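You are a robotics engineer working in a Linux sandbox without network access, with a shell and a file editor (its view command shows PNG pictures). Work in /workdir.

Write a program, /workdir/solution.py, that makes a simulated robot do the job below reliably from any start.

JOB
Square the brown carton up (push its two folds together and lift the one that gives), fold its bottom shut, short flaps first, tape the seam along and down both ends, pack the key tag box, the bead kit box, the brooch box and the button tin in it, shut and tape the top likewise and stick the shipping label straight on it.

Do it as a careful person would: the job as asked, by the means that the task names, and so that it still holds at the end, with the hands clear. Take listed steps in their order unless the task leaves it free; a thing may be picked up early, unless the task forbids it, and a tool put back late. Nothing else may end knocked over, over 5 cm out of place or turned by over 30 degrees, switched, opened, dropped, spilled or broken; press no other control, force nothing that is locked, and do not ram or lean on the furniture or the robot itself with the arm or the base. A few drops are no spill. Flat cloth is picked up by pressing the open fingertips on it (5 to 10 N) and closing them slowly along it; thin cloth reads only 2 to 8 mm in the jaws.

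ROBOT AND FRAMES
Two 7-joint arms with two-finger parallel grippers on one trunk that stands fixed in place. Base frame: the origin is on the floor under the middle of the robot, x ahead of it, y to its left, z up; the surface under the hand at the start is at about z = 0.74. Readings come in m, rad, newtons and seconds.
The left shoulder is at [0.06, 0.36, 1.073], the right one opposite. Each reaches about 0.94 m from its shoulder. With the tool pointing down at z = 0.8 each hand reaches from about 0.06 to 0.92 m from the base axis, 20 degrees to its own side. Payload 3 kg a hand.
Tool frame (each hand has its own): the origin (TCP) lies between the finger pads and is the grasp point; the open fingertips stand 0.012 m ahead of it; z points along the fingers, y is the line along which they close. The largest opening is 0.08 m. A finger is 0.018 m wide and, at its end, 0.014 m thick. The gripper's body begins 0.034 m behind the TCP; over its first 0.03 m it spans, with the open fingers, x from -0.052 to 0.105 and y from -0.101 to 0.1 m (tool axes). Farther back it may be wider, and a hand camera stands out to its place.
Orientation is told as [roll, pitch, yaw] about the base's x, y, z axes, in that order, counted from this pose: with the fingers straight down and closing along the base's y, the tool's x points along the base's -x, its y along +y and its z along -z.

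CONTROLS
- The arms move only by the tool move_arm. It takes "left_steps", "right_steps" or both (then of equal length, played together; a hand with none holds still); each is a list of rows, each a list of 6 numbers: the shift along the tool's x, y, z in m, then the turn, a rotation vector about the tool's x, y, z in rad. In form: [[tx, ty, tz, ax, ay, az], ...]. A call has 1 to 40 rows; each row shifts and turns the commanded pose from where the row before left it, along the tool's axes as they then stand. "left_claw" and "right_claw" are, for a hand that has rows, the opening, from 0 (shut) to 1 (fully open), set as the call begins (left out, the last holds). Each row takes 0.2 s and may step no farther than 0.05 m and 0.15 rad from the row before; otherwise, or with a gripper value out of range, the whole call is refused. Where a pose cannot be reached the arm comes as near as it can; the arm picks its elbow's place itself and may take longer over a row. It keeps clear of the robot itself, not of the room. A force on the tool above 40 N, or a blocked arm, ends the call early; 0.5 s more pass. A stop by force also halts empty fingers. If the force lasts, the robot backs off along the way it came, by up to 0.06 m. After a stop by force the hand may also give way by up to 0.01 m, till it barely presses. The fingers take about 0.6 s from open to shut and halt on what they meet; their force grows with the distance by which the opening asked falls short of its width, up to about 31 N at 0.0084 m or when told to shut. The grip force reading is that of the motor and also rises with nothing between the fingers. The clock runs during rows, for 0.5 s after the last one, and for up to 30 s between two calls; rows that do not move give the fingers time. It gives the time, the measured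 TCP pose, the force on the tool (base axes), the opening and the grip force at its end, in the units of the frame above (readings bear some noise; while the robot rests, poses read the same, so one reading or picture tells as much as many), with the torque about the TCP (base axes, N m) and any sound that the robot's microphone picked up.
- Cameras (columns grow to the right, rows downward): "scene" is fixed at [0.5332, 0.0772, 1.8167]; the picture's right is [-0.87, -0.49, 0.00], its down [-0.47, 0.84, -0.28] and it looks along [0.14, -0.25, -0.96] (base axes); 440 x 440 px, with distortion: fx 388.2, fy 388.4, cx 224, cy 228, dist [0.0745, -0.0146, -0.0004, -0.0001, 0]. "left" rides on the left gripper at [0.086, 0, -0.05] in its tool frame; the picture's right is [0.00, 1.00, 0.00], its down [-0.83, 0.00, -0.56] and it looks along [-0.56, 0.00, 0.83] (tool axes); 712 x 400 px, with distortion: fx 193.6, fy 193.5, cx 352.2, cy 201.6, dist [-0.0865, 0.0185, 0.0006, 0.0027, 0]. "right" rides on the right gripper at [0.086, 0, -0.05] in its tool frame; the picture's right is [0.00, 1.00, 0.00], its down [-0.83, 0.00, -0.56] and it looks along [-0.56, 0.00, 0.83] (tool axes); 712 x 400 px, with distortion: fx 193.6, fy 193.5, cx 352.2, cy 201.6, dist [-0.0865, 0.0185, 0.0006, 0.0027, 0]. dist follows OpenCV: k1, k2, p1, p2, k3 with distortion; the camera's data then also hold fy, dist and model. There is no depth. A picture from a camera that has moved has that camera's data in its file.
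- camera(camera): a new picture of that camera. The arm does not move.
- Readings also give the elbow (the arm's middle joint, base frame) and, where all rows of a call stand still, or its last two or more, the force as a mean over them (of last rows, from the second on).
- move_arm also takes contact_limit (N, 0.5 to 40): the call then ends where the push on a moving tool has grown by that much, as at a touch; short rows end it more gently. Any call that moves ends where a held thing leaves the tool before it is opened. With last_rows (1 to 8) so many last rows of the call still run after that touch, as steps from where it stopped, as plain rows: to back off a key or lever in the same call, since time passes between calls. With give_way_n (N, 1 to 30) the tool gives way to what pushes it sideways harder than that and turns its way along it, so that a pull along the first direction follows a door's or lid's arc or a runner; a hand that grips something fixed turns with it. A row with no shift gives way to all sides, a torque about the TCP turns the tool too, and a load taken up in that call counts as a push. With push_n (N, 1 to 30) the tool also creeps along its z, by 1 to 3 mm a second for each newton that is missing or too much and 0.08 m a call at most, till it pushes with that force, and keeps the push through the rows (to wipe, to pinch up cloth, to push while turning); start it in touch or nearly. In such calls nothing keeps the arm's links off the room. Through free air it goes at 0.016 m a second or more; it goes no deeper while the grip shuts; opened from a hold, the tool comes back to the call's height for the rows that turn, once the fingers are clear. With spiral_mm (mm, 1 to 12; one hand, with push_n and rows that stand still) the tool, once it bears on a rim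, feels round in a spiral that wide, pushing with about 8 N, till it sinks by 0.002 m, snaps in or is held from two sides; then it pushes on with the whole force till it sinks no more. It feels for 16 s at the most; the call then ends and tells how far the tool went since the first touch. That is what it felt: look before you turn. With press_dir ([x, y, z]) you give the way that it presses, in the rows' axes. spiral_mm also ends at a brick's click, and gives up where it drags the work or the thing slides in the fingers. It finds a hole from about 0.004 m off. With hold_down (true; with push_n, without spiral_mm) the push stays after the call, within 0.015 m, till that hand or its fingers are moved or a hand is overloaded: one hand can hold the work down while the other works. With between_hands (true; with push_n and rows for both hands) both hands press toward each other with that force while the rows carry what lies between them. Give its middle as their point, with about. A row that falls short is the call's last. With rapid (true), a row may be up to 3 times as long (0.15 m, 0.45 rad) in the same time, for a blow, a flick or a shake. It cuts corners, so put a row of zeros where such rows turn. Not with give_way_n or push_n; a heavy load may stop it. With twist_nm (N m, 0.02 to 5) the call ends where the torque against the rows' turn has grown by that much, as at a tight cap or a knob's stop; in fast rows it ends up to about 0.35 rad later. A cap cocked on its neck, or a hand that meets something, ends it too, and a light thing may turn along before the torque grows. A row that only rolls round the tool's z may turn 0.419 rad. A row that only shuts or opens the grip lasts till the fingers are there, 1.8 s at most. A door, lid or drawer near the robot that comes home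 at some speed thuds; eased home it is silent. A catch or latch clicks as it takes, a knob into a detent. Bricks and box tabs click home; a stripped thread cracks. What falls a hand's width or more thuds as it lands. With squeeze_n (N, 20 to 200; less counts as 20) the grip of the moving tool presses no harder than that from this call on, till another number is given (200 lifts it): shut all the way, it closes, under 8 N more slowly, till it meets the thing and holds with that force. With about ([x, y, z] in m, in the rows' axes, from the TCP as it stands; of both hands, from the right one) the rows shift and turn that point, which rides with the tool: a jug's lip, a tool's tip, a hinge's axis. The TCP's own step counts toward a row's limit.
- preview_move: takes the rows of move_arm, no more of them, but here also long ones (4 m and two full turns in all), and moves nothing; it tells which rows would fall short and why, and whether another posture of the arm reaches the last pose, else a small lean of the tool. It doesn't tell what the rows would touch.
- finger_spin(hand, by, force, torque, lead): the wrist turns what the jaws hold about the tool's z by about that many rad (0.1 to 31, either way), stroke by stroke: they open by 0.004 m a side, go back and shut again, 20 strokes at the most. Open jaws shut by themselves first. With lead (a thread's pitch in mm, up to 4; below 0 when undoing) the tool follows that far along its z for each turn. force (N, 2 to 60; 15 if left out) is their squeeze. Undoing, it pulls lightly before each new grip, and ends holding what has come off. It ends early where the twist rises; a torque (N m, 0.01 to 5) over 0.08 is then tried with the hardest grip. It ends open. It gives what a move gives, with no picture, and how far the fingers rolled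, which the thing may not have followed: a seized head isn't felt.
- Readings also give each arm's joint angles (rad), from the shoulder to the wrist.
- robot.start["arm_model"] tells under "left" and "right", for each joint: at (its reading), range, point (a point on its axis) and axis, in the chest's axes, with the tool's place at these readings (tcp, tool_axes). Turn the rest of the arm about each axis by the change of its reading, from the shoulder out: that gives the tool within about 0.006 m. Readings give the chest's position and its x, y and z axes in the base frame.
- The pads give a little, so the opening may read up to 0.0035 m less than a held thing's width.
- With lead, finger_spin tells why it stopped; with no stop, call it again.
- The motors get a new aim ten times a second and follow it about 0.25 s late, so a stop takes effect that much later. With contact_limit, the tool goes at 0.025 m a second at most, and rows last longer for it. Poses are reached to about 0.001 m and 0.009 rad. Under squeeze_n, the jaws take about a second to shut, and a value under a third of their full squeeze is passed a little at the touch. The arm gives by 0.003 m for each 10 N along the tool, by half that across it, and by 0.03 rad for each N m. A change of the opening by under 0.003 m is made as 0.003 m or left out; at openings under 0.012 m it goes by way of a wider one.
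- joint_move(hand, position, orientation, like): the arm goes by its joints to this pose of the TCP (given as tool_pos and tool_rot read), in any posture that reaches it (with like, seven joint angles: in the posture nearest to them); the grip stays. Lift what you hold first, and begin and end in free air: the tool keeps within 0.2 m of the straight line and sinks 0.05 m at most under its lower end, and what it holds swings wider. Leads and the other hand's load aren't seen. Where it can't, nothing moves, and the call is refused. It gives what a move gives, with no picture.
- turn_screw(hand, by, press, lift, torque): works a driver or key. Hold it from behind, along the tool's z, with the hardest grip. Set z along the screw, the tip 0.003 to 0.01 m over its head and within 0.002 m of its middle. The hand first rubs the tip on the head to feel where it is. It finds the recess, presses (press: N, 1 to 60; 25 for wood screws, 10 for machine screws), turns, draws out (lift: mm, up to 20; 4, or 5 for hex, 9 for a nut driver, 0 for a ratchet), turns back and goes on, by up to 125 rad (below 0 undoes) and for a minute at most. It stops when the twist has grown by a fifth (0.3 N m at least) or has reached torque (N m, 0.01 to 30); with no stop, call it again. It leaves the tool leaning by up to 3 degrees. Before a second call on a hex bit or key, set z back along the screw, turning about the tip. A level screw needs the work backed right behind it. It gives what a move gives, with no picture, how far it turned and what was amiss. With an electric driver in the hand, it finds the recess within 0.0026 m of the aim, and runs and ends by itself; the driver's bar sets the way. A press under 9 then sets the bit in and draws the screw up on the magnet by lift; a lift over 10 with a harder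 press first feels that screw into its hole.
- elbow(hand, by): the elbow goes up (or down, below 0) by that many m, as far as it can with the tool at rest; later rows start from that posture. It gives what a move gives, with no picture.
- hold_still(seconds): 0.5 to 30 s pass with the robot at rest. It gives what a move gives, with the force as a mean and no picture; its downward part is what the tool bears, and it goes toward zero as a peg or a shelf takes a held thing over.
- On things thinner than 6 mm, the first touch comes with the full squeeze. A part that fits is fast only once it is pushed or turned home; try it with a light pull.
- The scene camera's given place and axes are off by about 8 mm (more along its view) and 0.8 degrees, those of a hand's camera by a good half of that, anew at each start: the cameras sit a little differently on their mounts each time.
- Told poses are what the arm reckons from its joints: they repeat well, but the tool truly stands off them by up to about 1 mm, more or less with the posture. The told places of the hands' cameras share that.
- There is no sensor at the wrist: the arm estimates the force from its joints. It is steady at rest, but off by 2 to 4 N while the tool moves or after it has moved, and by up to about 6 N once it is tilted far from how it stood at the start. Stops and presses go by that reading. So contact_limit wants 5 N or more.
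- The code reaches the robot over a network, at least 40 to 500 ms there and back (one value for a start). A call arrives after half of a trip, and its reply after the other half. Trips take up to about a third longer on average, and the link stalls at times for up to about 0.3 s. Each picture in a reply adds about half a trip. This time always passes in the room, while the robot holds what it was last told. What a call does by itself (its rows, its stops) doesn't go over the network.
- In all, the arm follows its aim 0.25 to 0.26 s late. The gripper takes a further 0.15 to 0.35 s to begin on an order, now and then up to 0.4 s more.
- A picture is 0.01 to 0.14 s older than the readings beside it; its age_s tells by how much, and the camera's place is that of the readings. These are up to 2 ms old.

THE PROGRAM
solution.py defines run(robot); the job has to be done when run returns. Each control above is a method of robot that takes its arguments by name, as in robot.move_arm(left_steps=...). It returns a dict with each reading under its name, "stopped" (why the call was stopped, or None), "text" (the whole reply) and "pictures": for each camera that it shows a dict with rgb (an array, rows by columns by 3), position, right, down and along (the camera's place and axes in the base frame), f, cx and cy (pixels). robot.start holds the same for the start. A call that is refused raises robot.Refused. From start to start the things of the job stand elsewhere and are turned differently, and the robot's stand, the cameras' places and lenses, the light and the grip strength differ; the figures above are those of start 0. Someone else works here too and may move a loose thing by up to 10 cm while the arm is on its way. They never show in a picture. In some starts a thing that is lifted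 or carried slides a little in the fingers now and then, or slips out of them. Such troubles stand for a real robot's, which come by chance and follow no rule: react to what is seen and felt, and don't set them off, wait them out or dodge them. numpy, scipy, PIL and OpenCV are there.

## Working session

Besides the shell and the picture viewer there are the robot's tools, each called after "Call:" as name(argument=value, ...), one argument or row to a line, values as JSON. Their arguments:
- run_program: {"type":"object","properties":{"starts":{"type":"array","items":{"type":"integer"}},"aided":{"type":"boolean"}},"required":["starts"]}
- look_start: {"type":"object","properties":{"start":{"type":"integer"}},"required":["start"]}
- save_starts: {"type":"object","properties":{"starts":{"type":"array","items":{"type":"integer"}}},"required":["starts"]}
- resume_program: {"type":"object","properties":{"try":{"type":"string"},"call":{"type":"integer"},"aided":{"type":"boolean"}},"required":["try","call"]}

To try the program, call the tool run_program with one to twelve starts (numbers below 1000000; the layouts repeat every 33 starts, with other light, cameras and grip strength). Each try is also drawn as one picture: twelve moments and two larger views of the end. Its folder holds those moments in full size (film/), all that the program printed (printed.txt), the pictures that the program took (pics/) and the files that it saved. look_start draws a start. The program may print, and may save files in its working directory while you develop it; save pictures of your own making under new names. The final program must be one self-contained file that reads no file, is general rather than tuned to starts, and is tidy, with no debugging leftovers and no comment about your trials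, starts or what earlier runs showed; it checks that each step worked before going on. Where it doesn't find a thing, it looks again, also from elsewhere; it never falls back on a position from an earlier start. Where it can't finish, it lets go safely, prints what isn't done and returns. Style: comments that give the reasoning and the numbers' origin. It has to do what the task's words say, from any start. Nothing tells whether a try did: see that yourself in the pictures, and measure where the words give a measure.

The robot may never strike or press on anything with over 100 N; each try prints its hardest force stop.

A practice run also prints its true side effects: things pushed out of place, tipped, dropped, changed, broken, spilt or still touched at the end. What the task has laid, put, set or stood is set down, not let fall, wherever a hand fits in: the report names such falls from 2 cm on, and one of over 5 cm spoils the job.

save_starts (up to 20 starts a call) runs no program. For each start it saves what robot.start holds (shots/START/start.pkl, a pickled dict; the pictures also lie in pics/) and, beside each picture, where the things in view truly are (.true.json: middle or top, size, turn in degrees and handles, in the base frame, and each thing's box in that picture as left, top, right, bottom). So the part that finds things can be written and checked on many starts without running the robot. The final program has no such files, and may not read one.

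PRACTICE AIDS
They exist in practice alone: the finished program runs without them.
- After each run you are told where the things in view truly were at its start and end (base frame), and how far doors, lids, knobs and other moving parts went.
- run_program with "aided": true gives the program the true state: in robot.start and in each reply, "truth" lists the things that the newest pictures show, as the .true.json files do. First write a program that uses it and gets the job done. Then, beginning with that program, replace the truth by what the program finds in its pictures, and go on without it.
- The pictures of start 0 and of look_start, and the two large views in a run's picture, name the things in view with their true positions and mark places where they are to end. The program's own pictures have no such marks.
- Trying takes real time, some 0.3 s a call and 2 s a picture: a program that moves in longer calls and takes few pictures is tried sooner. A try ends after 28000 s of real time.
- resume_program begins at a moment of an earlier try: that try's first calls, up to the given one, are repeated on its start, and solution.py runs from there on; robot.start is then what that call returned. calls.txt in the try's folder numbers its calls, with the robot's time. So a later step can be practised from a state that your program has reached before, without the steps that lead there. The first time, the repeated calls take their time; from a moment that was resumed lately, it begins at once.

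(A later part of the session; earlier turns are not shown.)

```bash
cd /workdir && cat src/b_arm.py
```

```text
# ---------------------------------------------------------------- the arms
# The rows of move_arm are followed by the least joint motion, so where the joints end up depends on
# the posture that a path is begun in. Paths are therefore rehearsed on this model of the arm (link
# lengths and ranges as in robot.start["arm_model"], the ranges less 0.035 rad that the arm keeps off).

HANDS = ('left', 'right')
DOWN = np.diag([-1., 1., -1.])          # the tool's axes at orientation [0, 0, 0]
JOINT_LOW = vec(-2.862, -1.728, -2.862, 0.105, -2.862, -0.576, -3.648)
JOINT_HIGH = vec(2.862, 1.728, 2.862, 3.037, 2.862, 3.124, 2.077)
SHOULDER = {'left': vec(0.06, 0.36, 1.073), 'right': vec(0.06, -0.36, 1.073)}
MIRROR = {'left': vec(-1, 1, -1, 1, -1, 1, -1), 'right': np.ones(7)}
LINKS = np.array([(0, 0, 0), (0, 0, 0), (0, 0, 0.316), (0.0825, 0, 0), (-0.0825, 0, 0.384), (0, 0, 0),
                  (-0.088, 0, 0.107)])
FLANGE = 0.1                            # from the last joint to the TCP
SAFE_HEIGHT = 1.1                       # a hand is clear of all that stands on the table from here up


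def spins(k, angles):
    """Rotations about the coordinate axis k by an array of angles in rad."""
    i, j = (k + 1) % 3, (k + 2) % 3
    R = np.zeros(np.shape(angles) + (3, 3))
    R[..., k, k] = 1
    R[..., i, i] = R[..., j, j] = np.cos(angles)
    R[..., j, i] = np.sin(angles)
    R[..., i, j] = -np.sin(angles)
    return R


def chain(hand, Q):
    """For postures Q (n x 7): the tool's axes and place, and each joint's place and axis."""
    R, p = np.eye(3)[None], np.tile(SHOULDER[hand], (len(Q), 1))
    places, directions = [], []
    for i in range(7):
        k = 1 if i % 2 else 2
        p = p + R @ LINKS[i]
        R = R @ spins(k, Q[:, i] * MIRROR[hand][i])
        places.append(p)
        directions.append(R[:, :, k] * MIRROR[hand][i])
    return R, p + R[:, :, 2] * FLANGE, np.stack(places, 1), np.stack(directions, 1)


def postures(hand, T, samples=48):
    """Postures that reach T: the last joint is sampled and the other six follow in closed form."""
    q7 = np.tile(np.linspace(JOINT_LOW[6], JOINT_HIGH[6], samples), 2)
    branch = np.repeat([1., -1.], samples)
    R6 = T[:3, :3] @ spins(2, -q7 * MIRROR[hand][6])
    reach = SHOULDER[hand] - T[:3, 3] + R6 @ (LINKS[6] + UP * FLANGE)
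    upper, fore = LINKS[2] + LINKS[3], LINKS[4]
    a, b = np.linalg.norm(upper), np.linalg.norm(fore)
    with np.errstate(invalid='ignore'):
        q4 = (np.pi - np.arccos((a * a + b * b - (reach * reach).sum(1)) / (2 * a * b))
              + np.arctan2(upper[0], upper[2]) + np.arctan2(-fore[0], fore[2]))
        v4 = spins(1, -q4) @ -upper - fore
        v6 = np.einsum('nji,nj->ni', R6, reach)
        q6 = np.arctan2(-v6[:, 0], v6[:, 2]) + branch * np.arccos(v4[:, 2] / np.hypot(v6[:, 0], v6[:, 2]))
    q6 = wrap(q6 - 1.3, 2 * np.pi) + 1.3
    u = np.einsum('nij,nj->ni', spins(1, q6), v6)
    q5 = wrap(np.arctan2(v4[:, 1], v4[:, 0]) - np.arctan2(u[:, 1], u[:, 0]), 2 * np.pi)
    S = R6 @ spins(1, -q6) @ spins(2, -q5) @ spins(1, -q4)
    Q = np.vstack([np.c_[np.arctan2(s * S[:, 1, 2], s * S[:, 0, 2]), s * np.arccos(np.clip(S[:, 2, 2], -1, 1)),
                         np.arctan2(s * S[:, 2, 1], -s * S[:, 2, 0]), q4, q5, q6, q7 * MIRROR[hand][6]]
                   for s in (1, -1)]) * MIRROR[hand]
    return Q[np.isfinite(Q).all(1)]


def freedom(Q, places):
    """What is left of each range, in rad, and of the room round elbow and wrist (0.2 m count as 1 rad)."""
    left = np.minimum(Q - JOINT_LOW, JOINT_HIGH - Q)
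    left[:, 3] = np.minimum(left[:, 3], Q[:, 3] - 0.6)      # the arm is straight at 0.47 rad
    elbow, wrist = places[:, 3], places[:, 4]
    return np.c_[left, 5 * (np.hypot(elbow[:, 0], elbow[:, 1]) - 0.2), 5 * (elbow[:, 2] - 0.88),
                 5 * (wrist[:, 2] - 0.82), 5 * (np.hypot(wrist[:, 0], wrist[:, 1]) - 0.25)]


def follow(hand, Q, path):
    """Yields postures, joint places and freedoms along the path as the arm would go it from each of Q."""
    Q = np.array(Q, float).reshape(-1, 7)
    for T in densify(path):
        before = Q
        for _ in range(2):
            R, p, places, directions = chain(hand, Q)
            D = T[:3, :3] @ R.transpose(0, 2, 1)
            error = np.c_[T[:3, 3] - p, 0.15 * (D[:, 2, 1] - D[:, 1, 2]), 0.15 * (D[:, 0, 2] - D[:, 2, 0]),
                          0.15 * (D[:, 1, 0] - D[:, 0, 1])]
            J = np.concatenate([np.cross(directions, p[:, None] - places), 0.3 * directions], 2)
            Q = Q + (J @ np.linalg.solve(J.transpose(0, 2, 1) @ J + 2.5e-5 * np.eye(6), error[..., None]))[..., 0]
        # Near a singular posture the joints race or the tool falls behind; both count as lost freedom.
        yield Q, places, np.c_[freedom(Q, places), 2 * (0.5 - np.abs(Q - before).max(1)),
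                               1 - 250 * np.linalg.norm(error, axis=1)]


def rehearse(hand, Q, path):
    """The least freedom along the path for each starting posture; below 0 the path is not followed."""
    return np.min([free.min(1) for _, _, free in follow(hand, Q, path)], 0)


def best_posture(hand, path):
    """The posture to begin the path in, with its least freedom."""
    Q = postures(hand, path[0])
    Q = Q[freedom(Q, chain(hand, Q)[2]).min(1) > -0.1]
    if not len(Q):
        return None, -9.
    least = rehearse(hand, Q, path)
    return Q[least.argmax()], least.max()


class Arms:
    """Moves the hands along paths of absolute poses and keeps the newest readings."""

    def __init__(self, robot):
        self.robot, self.now = robot, robot.start
        self.aim = {hand: self.measured(hand) for hand in HANDS}

    def measured(self, hand):
        tilt = Rotation.from_euler('xyz', self.now[hand + '_tool_rot']).as_matrix()
        return pose(self.now[hand + '_tool_pos'], tilt @ DOWN)

    def force(self, hand):
        return np.array(self.now[hand + '_contact_force'])

    def width(self, hand):
        return self.now[hand + '_width']

    def joints(self, hand):
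        return np.array(self.now[hand + '_joint angles'])

    def move(self, paths, step=0.04, spin=7, opening=None, dwell=0, **options):
        """Takes each hand of `paths` through its poses, in step with the other, in rows of at most `step`
        and `spin`. Returns whether a touch that was asked for ended the move."""
        paths = {hand: [path] if isinstance(path, np.ndarray) else path for hand, path in paths.items()}
        dense = {hand: [self.aim[hand]] for hand in paths}
        for goals in zip(*paths.values()):
            n = max(pieces(dense[hand][-1], goal, step, spin) for hand, goal in zip(paths, goals))
            for hand, goal in zip(paths, goals):
                begin = dense[hand][-1]
                dense[hand] += [blend(begin, goal, (i + 1) / n) for i in range(n)]
        dense = {hand: path + [path[-1]] * dwell for hand, path in dense.items()}
        claws = {hand + '_claw': float(np.clip(gap / 0.08, 0, 1)) for hand, gap in (opening or {}).items()}
        for first in range(0, len(next(iter(dense.values()))) - 1, 40):
            part = {hand: path[first:first + 41] for hand, path in dense.items()}
            steps = {hand + '_steps': [self.row(A, B) for A, B in zip(path, path[1:])] for hand, path in part.items()}
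            self.now = self.robot.move_arm(**steps, **claws, **options)
            claws = {}
            stopped = self.now['stopped']
            for hand, path in part.items():
                # The arm gives 0.3 mm a newton; what lies beyond twice that was not reached.
                slack = 0.006 + np.linalg.norm(self.force(hand)) / 1500
                if distance(self.measured(hand), path[-1]) > slack or angle_between(self.measured(hand), path[-1]) > 4:
                    stopped = stopped or 'the %s hand fell short' % hand
            for hand, path in part.items():
                self.aim[hand] = self.measured(hand) if stopped else path[-1]
            if stopped and 'left the tool' in stopped:
                raise Slipped(stopped)
            if stopped and 'contact_limit' in options and self.now['stopped']:
                return True
            if stopped:
                raise Trouble(stopped)
        return False

    @staticmethod
    def row(A, B):
        D = inv(A) @ B
        return [float(v) for v in (*D[:3, 3], *Rotation.from_matrix(D[:3, :3]).as_rotvec())]

    def grip(self, opening, **options):
        self.move({hand: self.aim[hand] for hand in opening}, opening=opening, **options)

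    def swing(self, hand, T, posture):
        """Goes to T in the given posture, by the joints."""
        orientation = Rotation.from_matrix(T[:3, :3] @ DOWN).as_euler('xyz')
        self.now = self.robot.joint_move(hand=hand, position=T[:3, 3].tolist(), orientation=orientation.tolist(),
                                         like=posture.tolist())
        self.aim[hand] = T
        if self.now['stopped'] or distance(self.measured(hand), T) > 0.01:
            self.aim[hand] = self.measured(hand)
            raise Trouble(self.now['stopped'] or 'the %s hand fell short' % hand)

    @staticmethod
    def overhead(hand, T):
        """The pose from which T is come down on: at a safe height, and no farther out than is easily reached."""
        wrist = at(T, (0, 0, -0.2)) + UP * max(0., SAFE_HEIGHT - T[2, 3])
        out = (wrist - SHOULDER[hand]) * (1, 1, 0)
        excess = max(0., np.linalg.norm(out) - np.sqrt(max(0.68 ** 2 - (wrist[2] - SHOULDER[hand][2]) ** 2, 0.1)))
        return shifted(T, wrist - at(T, (0, 0, -0.2)) - excess * unit(out))

    def easiest(self, hand, paths):
        """The number of that path which leaves the arm most freedom."""
        return int(np.argmax([best_posture(hand, [self.overhead(hand, path[0])] + path)[1] for path in paths]))

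    def prepare(self, hand, path):
        """Brings a free hand over the beginning of a path, in a posture that can go all of it."""
        way = [self.overhead(hand, self.aim[hand]), self.overhead(hand, path[0])]
        direct = rehearse(hand, self.joints(hand), [self.aim[hand]] + way + path)[0]
        posture, best = (None, direct) if direct > 0.45 else best_posture(hand, way[1:] + path)
        if direct > best - 0.15:
            self.move({hand: way})
        else:
            self.move({hand: way[0]})
            self.swing(hand, way[1], posture)
```

```bash
cd /workdir && cat src/c_poses.py
```

```text
# ---------------------------------------------------------------- the things, and how the hands meet them
# The flat carton's frame lies on the table under its middle: x runs from the fold that gives when it
# is lifted to the other fold, y toward the top flaps. The box's frame lies in its middle: x runs
# along the seam toward the right hand, z toward the flaps that are up. Sizes are the things' own.

LEN, WID, HGT, FLAP, CARD = 0.22, 0.15, 0.101, 0.075, 0.0035
END, SIDE, TOP = LEN / 2 + CARD, WID / 2 + CARD, HGT / 2 + CARD     # outer faces, from the box's middle
ON_FLAPS, ON_BOTTOM = TABLE + FLAP + HGT / 2, TABLE + 0.052         # heights of the standing box's middle
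FLAPS = {'right': (1, 0), 'left': (-1, 0), 'far': (0, 1), 'near': (0, -1)}      # outward, in the box's frame
WORK_YAW, TAPE_YAW = -87, -53           # headings of the seam at which the arms have most freedom
# Each of the goods has its colour and its half sizes; the fingers close along its y.
GOODS = {'bead kit box': ('purple', vec(0.0425, 0.024, 0.017)), 'brooch box': ('pink', vec(0.025, 0.03, 0.016)),
         'key tag box': ('green', vec(0.045, 0.0225, 0.014)), 'button tin': ('yellow', vec(0.0255, 0.0255, 0.014))}
LABEL, LABEL_HEIGHT = vec(0.057, 0.038), TABLE + 0.075      # its half sizes, and where it lies on the feeder
SPIN_RANGE, DRAG_RANGE = (-124, -30), (-105, -45)      # headings that the line between the hands may have
TIP = vec(-0.009, 0, 0.012)             # the fingertips' edge on the side away from the camera
FINGERTIP = vec(0, 0, 0.012)
OUTWARD = {'left': -1, 'right': 1}      # each hand's side, along the carton's x


def together(stages):
    """Turns a list of poses for both hands into a path for each hand."""
    return {hand: [stage[hand] for stage in stages] for hand in stages[0]}


def rolled(frame, angle):
    return frame @ pose(rotation=turn((1, 0, 0), angle))


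def leaning(lean, camera):
    """The fingers down and by `lean` toward the level direction `camera`, on which side the camera is."""
    return axes(vec(*camera, 0) * sind(lean) - UP * cosd(lean), vec(*camera, 0) * cosd(lean) + UP * sind(lean))


def drag_pose(hand, frame, reach, height):
    """Shut fingertips `height` over the flat carton, `reach` to their side of the frame."""
    end = OUTWARD[hand]
    return frame @ placed((end * reach, 0, 2 * CARD + height), leaning(0, (end, 0)), FINGERTIP)


def fold_poses(flat, angle, press, rise=0., down=0.):
    """The hands on the two folds when the tube is open by `angle` and its lower wall rises by `rise`
    toward the left. They press `press` into the folds, and the right hand `down` along its wall."""
    span = LEN + 0.002
    foot = vec(span / 2 - WID / 2 * cosd(min(angle, 90)), 0, CARD)      # keeps the tube's middle in place
    wall = vec(cosd(angle - rise), 0, sind(angle - rise))
    left_fold = foot + span * vec(-cosd(rise), 0, sind(rise))
    right_fold = foot + (WID - down) * wall
    # The left hand leans back before the rising wall, but keeps its camera higher than the goods. In the
    # end the wall lies against the hand's body, 0.043 m beside and 0.057 m behind the fingertips.
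    back = np.clip(angle - 50, 0, 20)
    height = 0.018 * sind(back) + np.interp(angle, (45, 70), (0, 0.012))
    slope = cosd(angle) / sind(angle) if angle > 45 else 1.
    body = (height + 0.043 * sind(back) + 0.057 * cosd(back)) * slope - 0.043 * cosd(back) + 0.057 * sind(back)
    left = left_fold + vec(press - CARD * sind(angle) + min(height * slope, body), 0, height - CARD)
    # The right hand leans over the tube and hooks its fingers round the fold, to push it down as well.
    over = np.interp(angle, (35, 75), (0, 44))
    lap = np.interp(angle, (40, 70), (CARD, 0.009))
    right = right_fold + vec(CARD * sind(angle) - press, 0, 0.6 * CARD * sind(over))
    return {'left': flat @ placed(left, leaning(-back, (-1, 0)), TIP),
            'right': flat @ placed(right, leaning(over, (1, 0)), TIP - (0, 0, lap))}


def clamp_pose(hand, box, along, press, near):
    """A hand with its open fingertips end-on against its end wall, `along` from the middle toward the box's z,
    where its camera is. Set across the wall's width, the four fingertips also hold the tube square. They
    slip if they lean much, so the wrist is only 10 degrees higher and `near` degrees nearer to the robot."""
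    end, camera = OUTWARD[hand], box[:3, 2]
    lean = camera @ (10 * UP + near * np.cross(box[:3, 0], UP))
    # At 0.04 m from the middle, the hand's body clears the table while the box lies on its side.
    point = at(box, (end * (END - press + 0.009 * abs(sind(lean))), 0.04, along))
    return placed(point, axes(-end * cosd(lean) * box[:3, 0] - sind(lean) * camera, camera), FINGERTIP)


def roll_paths(hand, box, goal, along):
    """A hand's ways of clamping the box, taking it up, round its seam by a quarter turn and down to `goal`."""
    high = TABLE + np.hypot(SIDE, HGT / 2 + FLAP) + 0.025
    first, last = raised(box, high - box[2, 3]), raised(goal, high - goal[2, 3])
    way = [box] + [blend(first, last, share) for share in sweep(0, 1, 1 / 9)] + [goal]
    return [[clamp_pose(hand, box, along, -0.025, near)] + [clamp_pose(hand, T, along, 0.006, near) for T in way]
            + [clamp_pose(hand, goal, along, -0.02, near)] for near in (-8, 0, 8)]


def on_flap(flap, angle, radius):
    """The point of the box that lies `radius` from a flap's crease when that is folded in by `angle`."""
    outward = vec(*FLAPS[flap], 0)
    crease = outward * (END - CARD / 2, SIDE - CARD / 2, 0) + UP * HGT / 2
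    return crease + radius * (UP * cosd(angle) - outward * sind(angle))


def flap_pose(box, flap, angle, radius=FLAP + 0.0005, beside=0.):
    """The right hand's fingertips on the outside of a flap that is folded by `angle`: `radius` from its crease
    and then `beside` outward. They press down by 0.003 m, which is 8 N and keeps the light box in place."""
    outward = vec(*FLAPS[flap], 0)
    face = outward * cosd(angle) + UP * sind(angle)
    point = on_flap(flap, angle, radius) + face * CARD / 2 + outward * beside - UP * 0.003
    if outward[0]:
        # Leaning so, the hand with its camera fits between the upright long flaps down to 0.02 m under the rim.
        return box @ placed(point + (0, 0.012, -CARD), leaning(22, (0, 1)), TIP)
    # A lean lifts the camera over the far flap, which is folded first.
    return box @ placed(point, leaning(15 if flap == 'near' else 0, (0, 1)), FINGERTIP)


def brace_pose(box, height):
    """The right hand's open fingertips `height` over the edge of the upright far flap."""
    return box @ placed(on_flap('far', 0, FLAP + height) + (0.04, 0, 0), leaning(0, (0, 1)), FINGERTIP)


def opening_pose(box, angle):
    """The left hand's fingertips as they draw the near flap outward to `angle` (below 0): first by its edge,
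    pressing on it, and farther round with their own edge on its inner face."""
    radius = np.interp(angle, (-115, -85, -50, 0), (0.068, 0.07, FLAP - 0.002, FLAP + 0.0005))
    lift = 0.009 * max(0., -cosd(angle) / sind(-angle)) if angle < -90 else 0.
    return box @ placed(on_flap('near', angle, radius) + (-0.02, 0, lift - 0.003), leaning(0, (0, -1)), FINGERTIP)


def raising_pose(box, angle, radius=0.06):
    """The left hand's fingertips outside the near flap, leaning so that they can get under it."""
    return box @ placed(on_flap('near', angle, radius) + (0.017, 0, 0), turn(UP, -20) @ leaning(-30, (0, -1)), FINGERTIP)


def spin_pose(hand, frame, reach):
    """A hand with its open fingers against the wall that lies `reach` to its side of the frame. Only their
    flat sides grip, so the right hand stands upright; the left one leans out, to leave the wrists room."""
    end = OUTWARD[hand]
    lean, roll, depth = (2, 8, 0.022) if hand == 'right' else (-25, 20, 0.03)
    return frame @ placed((end * reach, 0, TOP - depth), turn((1, 0, 0), roll) @ leaning(lean, (end, 0)), TIP)


def hold_pose(box, height):
    """The left hand with one finger on each long flap, leaning away from where the gun comes."""
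    return box @ placed((-0.09, 0, TOP + height), leaning(45, (1, 0)), TIP)


# The gun's frame lies in its middle: x from the handle to the roller, z up while it lies on the table.
# It is taken next to the roll, where the roller has the least leverage on the grip.
GUN_GRIP = pose((-0.04, -0.0165, 0), leaning(28, (1, 0)))
ROLLER, ROLLER_RADIUS, GUN_MIDDLE = vec(0.141, -0.05, 0), 0.012, 0.029
ROLL, ROLL_RADIUS = vec(0.038, 0.007, 0), 0.055


def gun_pose(box, x, z, lean):
    """The gun with its roller's rim x beyond the box's end and z over its top, and its handle `lean` ahead."""
    rotation = axes((0, -1, 0), (sind(lean), 0, -cosd(lean)))
    return box @ placed((END + ROLLER_RADIUS + x, 0, TOP + ROLLER_RADIUS + z), rotation, ROLLER)


def tape_way(box):
    """The gun's way: down beside the end wall, up it, round the corner without touching it, along the seam
    to beyond its middle, and up till the tape parts. The leans keep the roll off the box and the table."""
    return [gun_pose(box, *stage) for stage in (
        (0.04, 0.07, -56), (0.012, -0.064, -56), (0.006, -0.012, -56), (0, 0.01, -35), (-0.024, 0.008, -10),
        (-0.14, 0, -10), (-0.095, 0.11, -20))]


def packing_pose(box, y, height):
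    """Where one of the goods lies across the box, with its middle at that y and that height over the table."""
    return box @ level(0, y, TABLE + height - box[2, 3], 90)


def pinch_pose(frame, x, z, pitch, side):
    """Shut fingertips at x and z of a label's frame (x runs toward the end that isn't held), pointing down by
    `pitch`, one finger over the other, with the camera to that `side`."""
    return frame @ placed((x, 0, z), axes((cosd(pitch), 0, -sind(pitch)), (0, side, 0)), FINGERTIP)


def rub_pose(frame, x, z):
    """The right hand's open fingertips across a label that lies at that frame."""
    return frame @ placed((x, 0, z), leaning(0, (1, 0)), FINGERTIP)



def grasp_pose(name, spin, offset, depth, lean=0., tilt=0.):
    """The left hand on one of the goods, in its frame: `offset` from its middle toward the camera, with the
    fingertips `depth` under its top."""
    rotation = turn((1, 0, 0), tilt) @ leaning(lean, (-1, 0))
    return level(0, 0, 0, spin) @ pose((-offset, 0, GOODS[name][1][2] + FINGERTIP[2] - depth), rotation)


def view_pose(target, azimuth, distance=0.42, lean=20):
    """A hand whose camera looks at the target from that far, toward `azimuth`. The target is 12 degrees over
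    the picture's middle, where the fingers don't hide it."""
    ahead = vec(cosd(azimuth), sind(azimuth), 0)
    eye = target - distance * (ahead * sind(lean + 22) - UP * cosd(lean + 22))
    return placed(eye, leaning(-lean, -ahead[:2]), (0.086, 0, -0.05))


def hand_points(opening):
    """Points on the outside of fingers, body, camera and wrist, in the tool's frame."""
    fingers = [(x, side * (opening / 2 + y), z) for x in (-0.01, 0.01) for side in (-1, 1)
               for y, z in ((0, 0.012), (0.014, 0.012), (0.02, -0.01), (0.026, -0.03))]
    body = [(x, y, z) for x, z in ((-0.032, -0.034), (0.032, -0.034), (-0.032, -0.1), (0.032, -0.1))
            for y in sweep(-0.1, 0.1, 0.025)]
    camera = [(x, y, z) for x, z in ((-0.052, -0.045), (0.065, -0.056), (0.101, -0.056), (0.11, -0.075))
              for y in (-0.025, 0, 0.025)]
    wrist = [(0.05 * cosd(a), 0.05 * sind(a), z) for a in range(0, 360, 45) for z in (-0.13, -0.19, -0.25)]
    return np.array(fingers + body + camera + wrist)


def clearance(points, things):
    """How far the points keep from things that are given as boxes, by their frames and half sizes."""
    return min(np.min((np.abs(at(inv(frame), points)) - half).max(-1)) for frame, half in things)


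def work_points():
    """Points of hands, carton and tape roll where they come near the table, for work at the origin."""
    flat, upright, low = (level(0, 0, z, WORK_YAW) for z in (TABLE, ON_FLAPS, ON_BOTTOM))
    lying = rolled(raised(flat, SIDE), 90)
    tools = [T for angle in (0, 45, 90) for T in fold_poses(flat, angle, -0.012).values()]
    for hand in HANDS:
        tools += [clamp_pose(hand, box, along, press, 0) for press in (-0.025, 0.006) for box, along in
                  ((lying, 0.035), (lying, -0.02), (rolled(upright, 180), -0.02), (low, 0.035))]
        tools += [spin_pose(hand, level(0, 0, ON_BOTTOM, yaw), END + 0.025) for yaw in sweep(*SPIN_RANGE, 15)]
    return np.vstack([at(T, hand_points(0.04)) for T in tools] + [flat_points(flat)]
                     + [drum(flat, 0, np.hypot(END, SIDE) + 0.01, 0.001)]
                     + [drum(gun, ROLL, ROLL_RADIUS, 0.03) for gun in tape_way(level(0, 0, ON_BOTTOM, TAPE_YAW))[:2]])


def flat_points(flat):
    return at(flat, [(x, y, 0.005) for x in sweep(-0.187, 0.187, 0.04) for y in sweep(-0.126, 0.126, 0.04)])
```

```bash
cd /workdir && cat src/d_eyes.py
```

```text
# ---------------------------------------------------------------- seeing
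# A colour is told by its tint: the logarithms of red over green and of blue over green, less the table's.
# That takes out shade and the camera's colour cast. The tints below were measured on the things.

TINTS = {'table': (0, 0), 'white': (0.125, -0.13), 'brown': (0.34, -0.445), 'green': (-0.15, -0.23),
         'purple': (0.29, 0.23), 'pink': (0.45, 0.01), 'yellow': (0.23, -0.545), 'red': (1.13, -0.23),
         'orange': (0.58, -1.12)}
CELL = 0.005
GRID = np.stack(np.meshgrid(np.arange(0.3, 1.1, CELL), np.arange(-0.85, 0.6, CELL), indexing='ij'), -1)
CUBE = np.array([(x, y, z) for x in (-1, 1) for y in (-1, 1) for z in (-1, 1)])


def block(frame, middle, half):
    return at(frame, middle + CUBE * half)


def drum(frame, middle, radius, half):
    return at(frame, [middle + vec(radius * cosd(a), radius * sind(a), z) for a in range(0, 360, 15)
                      for z in (-half, half)])


def carton_shape(box, skew=0., upper=(0, 0, 0, 0), lower=(0, 0, 0, 0)):
    """The walls and flaps, with the end walls turned by `skew` and the flaps folded in by those angles."""
    panels, across = [], vec(sind(skew), cosd(skew), 0)
    for (x, y), *folds in zip(FLAPS.values(), upper, lower):
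        middle = vec(x * (END - CARD / 2), 0, 0) + y * (SIDE - CARD / 2) * across
        along, half = (across, SIDE) if x else (vec(1, 0, 0), END)
        outward = np.cross(along, UP) * (x or -y)
        panels.append(block(box @ pose(middle, axes(UP, along)), 0, (half, CARD / 2, HGT / 2)))
        for fold, up in zip(folds, (UP, -UP)):
            flap = pose(middle + up * HGT / 2, axes(up * cosd(fold) - outward * sind(fold), along))
            panels.append(block(box @ flap, UP * FLAP / 2, (half - CARD, CARD / 2, FLAP / 2)))
    return panels


def flat_shape(flat):
    """The walls, and the flaps, which are a little narrower. Its own spring keeps it 0.011 m thick."""
    return [block(flat, UP * 0.0055, ((LEN + WID) / 2 + beyond, half, 0.0055))
            for beyond, half in ((0.002, HGT / 2), (-0.001, HGT / 2 + FLAP))]


def gun_shape(gun):
    return [block(gun, vec(-0.0865, -0.0165, 0), (0.0665, 0.011, 0.014)),
            drum(gun, ROLL, ROLL_RADIUS, 0.025)]


class View:
    """A picture from a hand's camera."""

    def __init__(self, hand, picture, mounts, table=None):
        self.hand, self.mounts, self.found = hand, mounts, {}
        self.told = pose(picture['position'], axes(picture['along'], picture['right']))
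        self.focal, self.middle = vec(picture['f'], picture['fy']), vec(picture['cx'], picture['cy'])
        self.lens = picture['dist']
        logs = np.log(cv2.GaussianBlur(np.asarray(picture['rgb'], np.float32), (0, 0), 0.7) + 4)
        colours = np.dstack([logs[..., 0] - logs[..., 1], logs[..., 2] - logs[..., 1], logs.mean(2)])
        if table is None:
            # The table is the bluest of what fills much of the middle of the work area.
            seen = self.read(colours, self.pixels(np.insert(GRID[52:110, 50:250], 2, TABLE, 2))).reshape(-1, 3)
            seen = seen[np.isfinite(seen[:, 0])]
            table = np.median(seen[seen[:, 1] - seen[:, 0] > np.median(seen[:, 1] - seen[:, 0])], 0)
        self.table, self.tint, self.light = table, (colours - table)[..., :2], np.exp(colours[..., 2] - table[2])

    def bearings(self, points, mounts=None):
        """Where the points lie on a plane 1 m before the camera."""
        mount = (mounts or self.mounts)[self.hand]
        local = at(inv(self.told @ pose(mount[:3], Rotation.from_rotvec(mount[3:]).as_matrix())), points)
        return local[..., :2] / np.maximum(local[..., 2:], 1e-3)

    def pixels(self, points, mounts=None):
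        x, y = np.moveaxis(self.bearings(points, mounts), -1, 0)
        k1, k2, p1, p2, k3 = self.lens
        r2 = x * x + y * y
        gain = 1 + r2 * (k1 + r2 * (k2 + r2 * k3))
        return self.middle + self.focal * np.stack([x * gain + 2 * p1 * x * y + p2 * (r2 + 2 * x * x),
                                                    y * gain + 2 * p2 * x * y + p1 * (r2 + 2 * y * y)], -1)

    @staticmethod
    def read(image, pixels):
        """The image's values at a table of pixels; not a number outside it."""
        return cv2.remap(np.asarray(image, np.float32), np.clip(pixels, -9, 9999).astype(np.float32), None,
                         cv2.INTER_LINEAR, borderValue=(np.nan,) * 4)

    def shows(self, colour):
        """Where the picture is nearer to that colour than to any other."""
        if not self.found:
            nearest = np.argmin([((self.tint - tint) ** 2).sum(2) for tint in TINTS.values()], 0)
            self.found = {name: nearest == i for i, name in enumerate(TINTS)}
            # Black has any tint. It is told from shade by being less than half as bright as things near it.
            self.found['black'] = self.light < 0.42 * ndimage.maximum_filter(self.light, 41)
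        return self.found[colour]

    def toward(self, *colours):
        """How far each pixel lies on the way from the table's colour to one of those."""
        return np.max([self.tint @ vec(*TINTS[name]) / np.sum(np.square(TINTS[name])) for name in colours], 0)

    def outline(self, solids):
        """Points on the outline of convex solids, as weights of their corners, and the outward directions."""
        corners, first = np.vstack(solids), np.cumsum([0] + [len(solid) for solid in solids])
        plane = self.bearings(corners) * self.focal
        hulls = [n + cv2.convexHull(plane[n:m].astype(np.float32), returnPoints=False)[:, 0]
                 for n, m in zip(first, first[1:])]
        begin, end = np.concatenate(hulls), np.concatenate([np.roll(hull, -1) for hull in hulls])
        lengths = np.linalg.norm(plane[end] - plane[begin], axis=1) + 1e-9
        outward = (plane[end] - plane[begin])[:, ::-1] * (1, -1) / lengths[:, None]
        counts = np.minimum(np.round(lengths / 4), 60).astype(int)
        edge = np.repeat(np.arange(len(begin)), counts)
        share = ((np.arange(len(edge)) - np.repeat(np.cumsum(counts) - counts, counts) + 0.5) / counts[edge])[:, None]
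        ends = np.eye(len(corners))[begin[edge]], np.eye(len(corners))[end[edge]]
        weights = (1 - share) * ends[0] + share * ends[1]
        # A point is on the outline if the place 1.5 pixels outside it lies in no solid.
        beyond = (self.bearings(weights @ corners) * self.focal + 1.5 * outward[edge]) @ outward.T
        beyond -= (plane[begin] * outward).sum(1)
        free = (np.maximum.reduceat(beyond, np.cumsum([0] + [len(hull) for hull in hulls[:-1]]), 1) > 0).all(1)
        way = self.pixels((weights + 0.01 * (ends[1] - ends[0])) @ corners) - self.pixels(weights @ corners)
        return weights[free], (way[:, ::-1] * (1, -1) / np.linalg.norm(way + 1e-12, axis=1)[:, None])[free]

    def edges(self, solids, evidence, reach):
        """Seeks the edge, where `evidence` falls from 1 to 0, within `reach` pixels of each outline point.
        Gives the points' weights, their outward directions, how far out the edges lie, and how many were sought."""
        weights, outward = self.outline(solids)
        if not len(weights):
            return weights, outward, np.zeros(0), 0
        steps = np.arange(-reach - 3, reach + 4)
        profile = self.read(evidence, self.pixels(weights @ np.vstack(solids))[:, None]
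                            + outward[:, None] * steps[:, None])
        stretch = np.lib.stride_tricks.sliding_window_view(profile, 6, 1)
        inner, here, after, outer = stretch[..., :3].max(2), stretch[..., 2], stretch[..., 3], stretch[..., 3:].min(2)
        half = (inner + outer) / 2
        crossing = (inner > 0.65) & (here >= half) & (after < half) & (outer < 0.25 * np.maximum(inner, 1))
        offsets = np.where(crossing, steps[2:-3] + (here - half) / np.where(crossing, here - after, 1), np.inf)
        offsets = offsets[np.arange(len(offsets)), np.abs(offsets).argmin(1)]
        hit = np.isfinite(offsets)
        return weights[hit], outward[hit], offsets[hit], np.isfinite(profile[:, reach + 3]).sum()


def fit(views, evidence, shape, guess, doubt, reaches=(16, 10, 6, 4, 3, 2), calibrate=False):
    """Changes the numbers `guess`, each uncertain by its `doubt`, till the outline of shape(numbers) lies on the
    edges in the views. Gives the numbers and the share of the outline that lies within a pixel of an edge.
    One more number is fitted, the fringe that blur adds to an outline, and on demand the cameras' mounts."""
    mounts, count = views[0].mounts, len(guess)
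    mount_doubt = np.tile(np.repeat((0.003, 0.006), 3), 2 * calibrate)
    guess, doubt = np.r_[guess, 0 * mount_doubt, 0], np.r_[doubt, mount_doubt, 0.2]
    numbers, support = guess, 0.

    def mounted(trial):
        return dict(zip(HANDS, trial[count:-1].reshape(2, 6))) if calibrate else mounts

    def outwardness(trial):
        corners = np.vstack(shape(trial[:count]))
        return trial[-1] + np.concatenate([(view.pixels(weights @ corners, mounted(trial)) * outward).sum(1)
                                           for view, (weights, outward, _, _) in zip(views, found)])

    for reach in reaches:
        solids = shape(numbers[:count])
        found = [view.edges(solids, image, reach) for view, image in zip(views, evidence)]
        offsets, before = np.concatenate([edges[2] for edges in found]) - numbers[-1], outwardness(numbers)
        if len(offsets) < 8:
            return numbers[:count], 0.
        slopes = np.column_stack([(outwardness(numbers + step) - before) * 100 for step in np.diag(doubt / 100)])
        change = np.zeros(len(numbers))
        for _ in range(6):
            # Edges far off the outline belong to something else, and weigh little.
            weighted = slopes.T / (1 + ((offsets - slopes @ change) / (reach / 4)) ** 2)
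            change = np.linalg.solve(weighted @ slopes + np.eye(len(numbers)),
                                     weighted @ offsets - (numbers - guess) / doubt)
        numbers = numbers + change * doubt
        mounts.update(mounted(numbers))
        support = np.sum(np.abs(offsets - slopes @ change) < 1) / sum(edges[3] for edges in found)
    return numbers[:count], support


def best_fit(views, evidence, shape, guesses, doubt):
    tried = [fit(views, evidence, shape, guess, doubt, (16, 8, 4, 2)) for guess in guesses]
    return fit(views, evidence, shape, max(tried, key=lambda result: result[1])[0], doubt, (4, 3, 2))


def share_of(views, colours, height):
    """For each place of GRID at that height, the share of the views that show one of the colours there."""
    layers = []
    for view in views:
        pixels = view.pixels(np.insert(GRID, 2, height, 2))
        aside, down = np.moveaxis((pixels - view.middle) / view.focal, -1, 0)
        hidden = (down > 0.28) & (np.abs(aside) > 0.28) | (down > 0.8)      # by the open fingers, by the hand
        layers.append(np.where(hidden, np.nan, view.read(np.any([view.shows(name) for name in colours], 0), pixels)))
    return np.nansum(layers, 0) / np.maximum(np.isfinite(layers).sum(0), 1)


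def find_table(views):
    """The places of GRID on the table, with or without low things on them, as far back as it is free."""
    bare = share_of(views, ('table', 'brown', 'red', 'orange'), TABLE) > 0.45
    bare = ndimage.binary_opening(bare, iterations=3)
    top = ndimage.binary_fill_holes(ndimage.binary_closing(np.pad(bare, 12), iterations=12))[12:-12, 12:-12]
    parts = ndimage.label(top)[0]
    return parts == np.bincount(parts[top]).argmax()


def patches(views, colour, height, size):
    return ndimage.gaussian_filter(share_of(views, [colour], height), 0.4 * size / CELL)


def peaks(score, table):
    """The two or three places over the table that score best."""
    tops = (score == ndimage.maximum_filter(score, 15)) & table
    best = np.argsort(-score[tops])[:3]
    return [place for place, value in zip(GRID[tops][best], score[tops][best]) if value >= 0.2 * score[tops].max()]


def located(views, evidence, shape, height, guesses, least, calibrate=False):
    """The level pose at that height in which a rigid shape fits the views, or None if it has less support."""
    def placed_shape(numbers):
        return shape(level(*numbers[:2], height, numbers[2]))
    if not guesses:
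        return None
    numbers, support = best_fit(views, evidence, placed_shape, guesses, (0.03, 0.03, 20))
    if calibrate and support > 0.1:
        numbers, support = fit(views, evidence, placed_shape, numbers, (0.03, 0.03, 20), calibrate=True)
    return level(*numbers[:2], height, numbers[2]) if support >= least else None


def find_flat(views, table, calibrate=False):
    places = peaks(patches(views, 'brown', TABLE + 0.01, 0.25), table)[:1]
    flat = located(views, [view.toward('brown') for view in views], flat_shape, TABLE,
                   [(*place, yaw) for place in places for yaw in range(-180, 0, 15)], 0.3, calibrate)
    if flat is None:
        return None

    # The dark slits between the upper flaps lie a short wall's width from the fold that gives.
    def slit_light(frame):
        points = at(frame, [[((WID - LEN) / 2 + x, y, 0.012) for x in sweep(-0.005, 0.005, 0.001)]
                            for y in (-0.11, -0.09, -0.07, 0.07, 0.09, 0.11)])
        lines = np.vstack([view.read(view.light, view.pixels(points)) for view in views])
        return np.nanmean(lines.min(1) / lines.max(1))
    return min((flat, flat @ level(0, 0, 0, 180)), key=slit_light)


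def find_good(views, table, name):
    colour, half = GOODS[name]
    places = peaks(patches(views, colour, TABLE + 1.6 * half[2], 2 * half[0]), table)
    if name == 'button tin':
        # The tin's side mirrors the table; only the yellow paper on its lid stands out.
        return located(views, [view.toward(colour) for view in views],
                       lambda tin: [drum(tin, UP * half[2], 0.0235, 0.0003)], TABLE + half[2],
                       [(*place, 0) for place in places[:1]], 0.5)
    return located(views, [np.linalg.norm(view.tint, axis=2) / 0.24 for view in views],
                   lambda good: [block(good, 0, half)], TABLE + half[2],
                   [(*place, yaw) for place in places for yaw in range(-90, 90, 20)], 0.4)


def find_gun(views, table):
    rolls = peaks(patches(views, 'orange', TABLE + 0.04, 0.11) * patches(views, 'red', TABLE + 0.055, 0.07), table)
    guesses = [(*(roll - (turn(UP, yaw) @ ROLL)[:2]), yaw) for roll in rolls[:1] for yaw in range(-180, 180, 15)]
    return located(views, [1.3 * view.toward('red', 'orange') for view in views], gun_shape, TABLE + GUN_MIDDLE,
                   guesses, 0.3)


def find_label(views, table):
    """The label on its feeder, with x running away from the robot: the feeder holds the near end out."""
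    places = peaks(patches(views, 'white', LABEL_HEIGHT, 0.06) * patches(views, 'black', LABEL_HEIGHT, 0.11) ** 2, table)
    # Closing the print up leaves a blank sheet, and the feeder has a third of the paper's brightness.
    sheets = [ndimage.grey_closing(view.light, 3) for view in views]
    evidence = [(sheet / ndimage.maximum_filter(sheet, 15) - 0.33) / 0.67 for sheet in sheets]
    return located(views, evidence, lambda frame: [block(frame, 0, (*LABEL, 0.0002))], LABEL_HEIGHT,
                   [(*place, yaw) for place in places for yaw in range(-75, 90, 15)], 0.4)


def find_carton(views, frame_of, guess, upper, lower):
    """The squared-up carton near the level pose `guess`; frame_of(level pose, skew) gives the box's frame.
    Gives the level pose, the skew and the upper flaps' angles, or None."""
    def shape(numbers):
        return carton_shape(frame_of(level(*numbers[:2], guess[2, 3], numbers[2]), numbers[3]), numbers[3],
                            numbers[4:], lower)
    evidence, doubt = [view.toward('brown') for view in views], (0.03, 0.03, 15, 8, 5, 5, 5, 5)
    first = np.r_[guess[:2, 3], heading(guess[:3, 0]), 0, upper]
    numbers, support = fit(views, evidence, shape, first, doubt)
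    if support < 0.4:
        shifts = [(x, y, 0, 0, 0, 0, 0, 0) for x in sweep(-0.1, 0.1, 0.05) for y in sweep(-0.1, 0.1, 0.05)]
        numbers, support = best_fit(views, evidence, shape, first + np.array(shifts), doubt)
    return (level(*numbers[:2], guess[2, 3], numbers[2]), numbers[3], numbers[4:]) if support >= 0.3 else None
```

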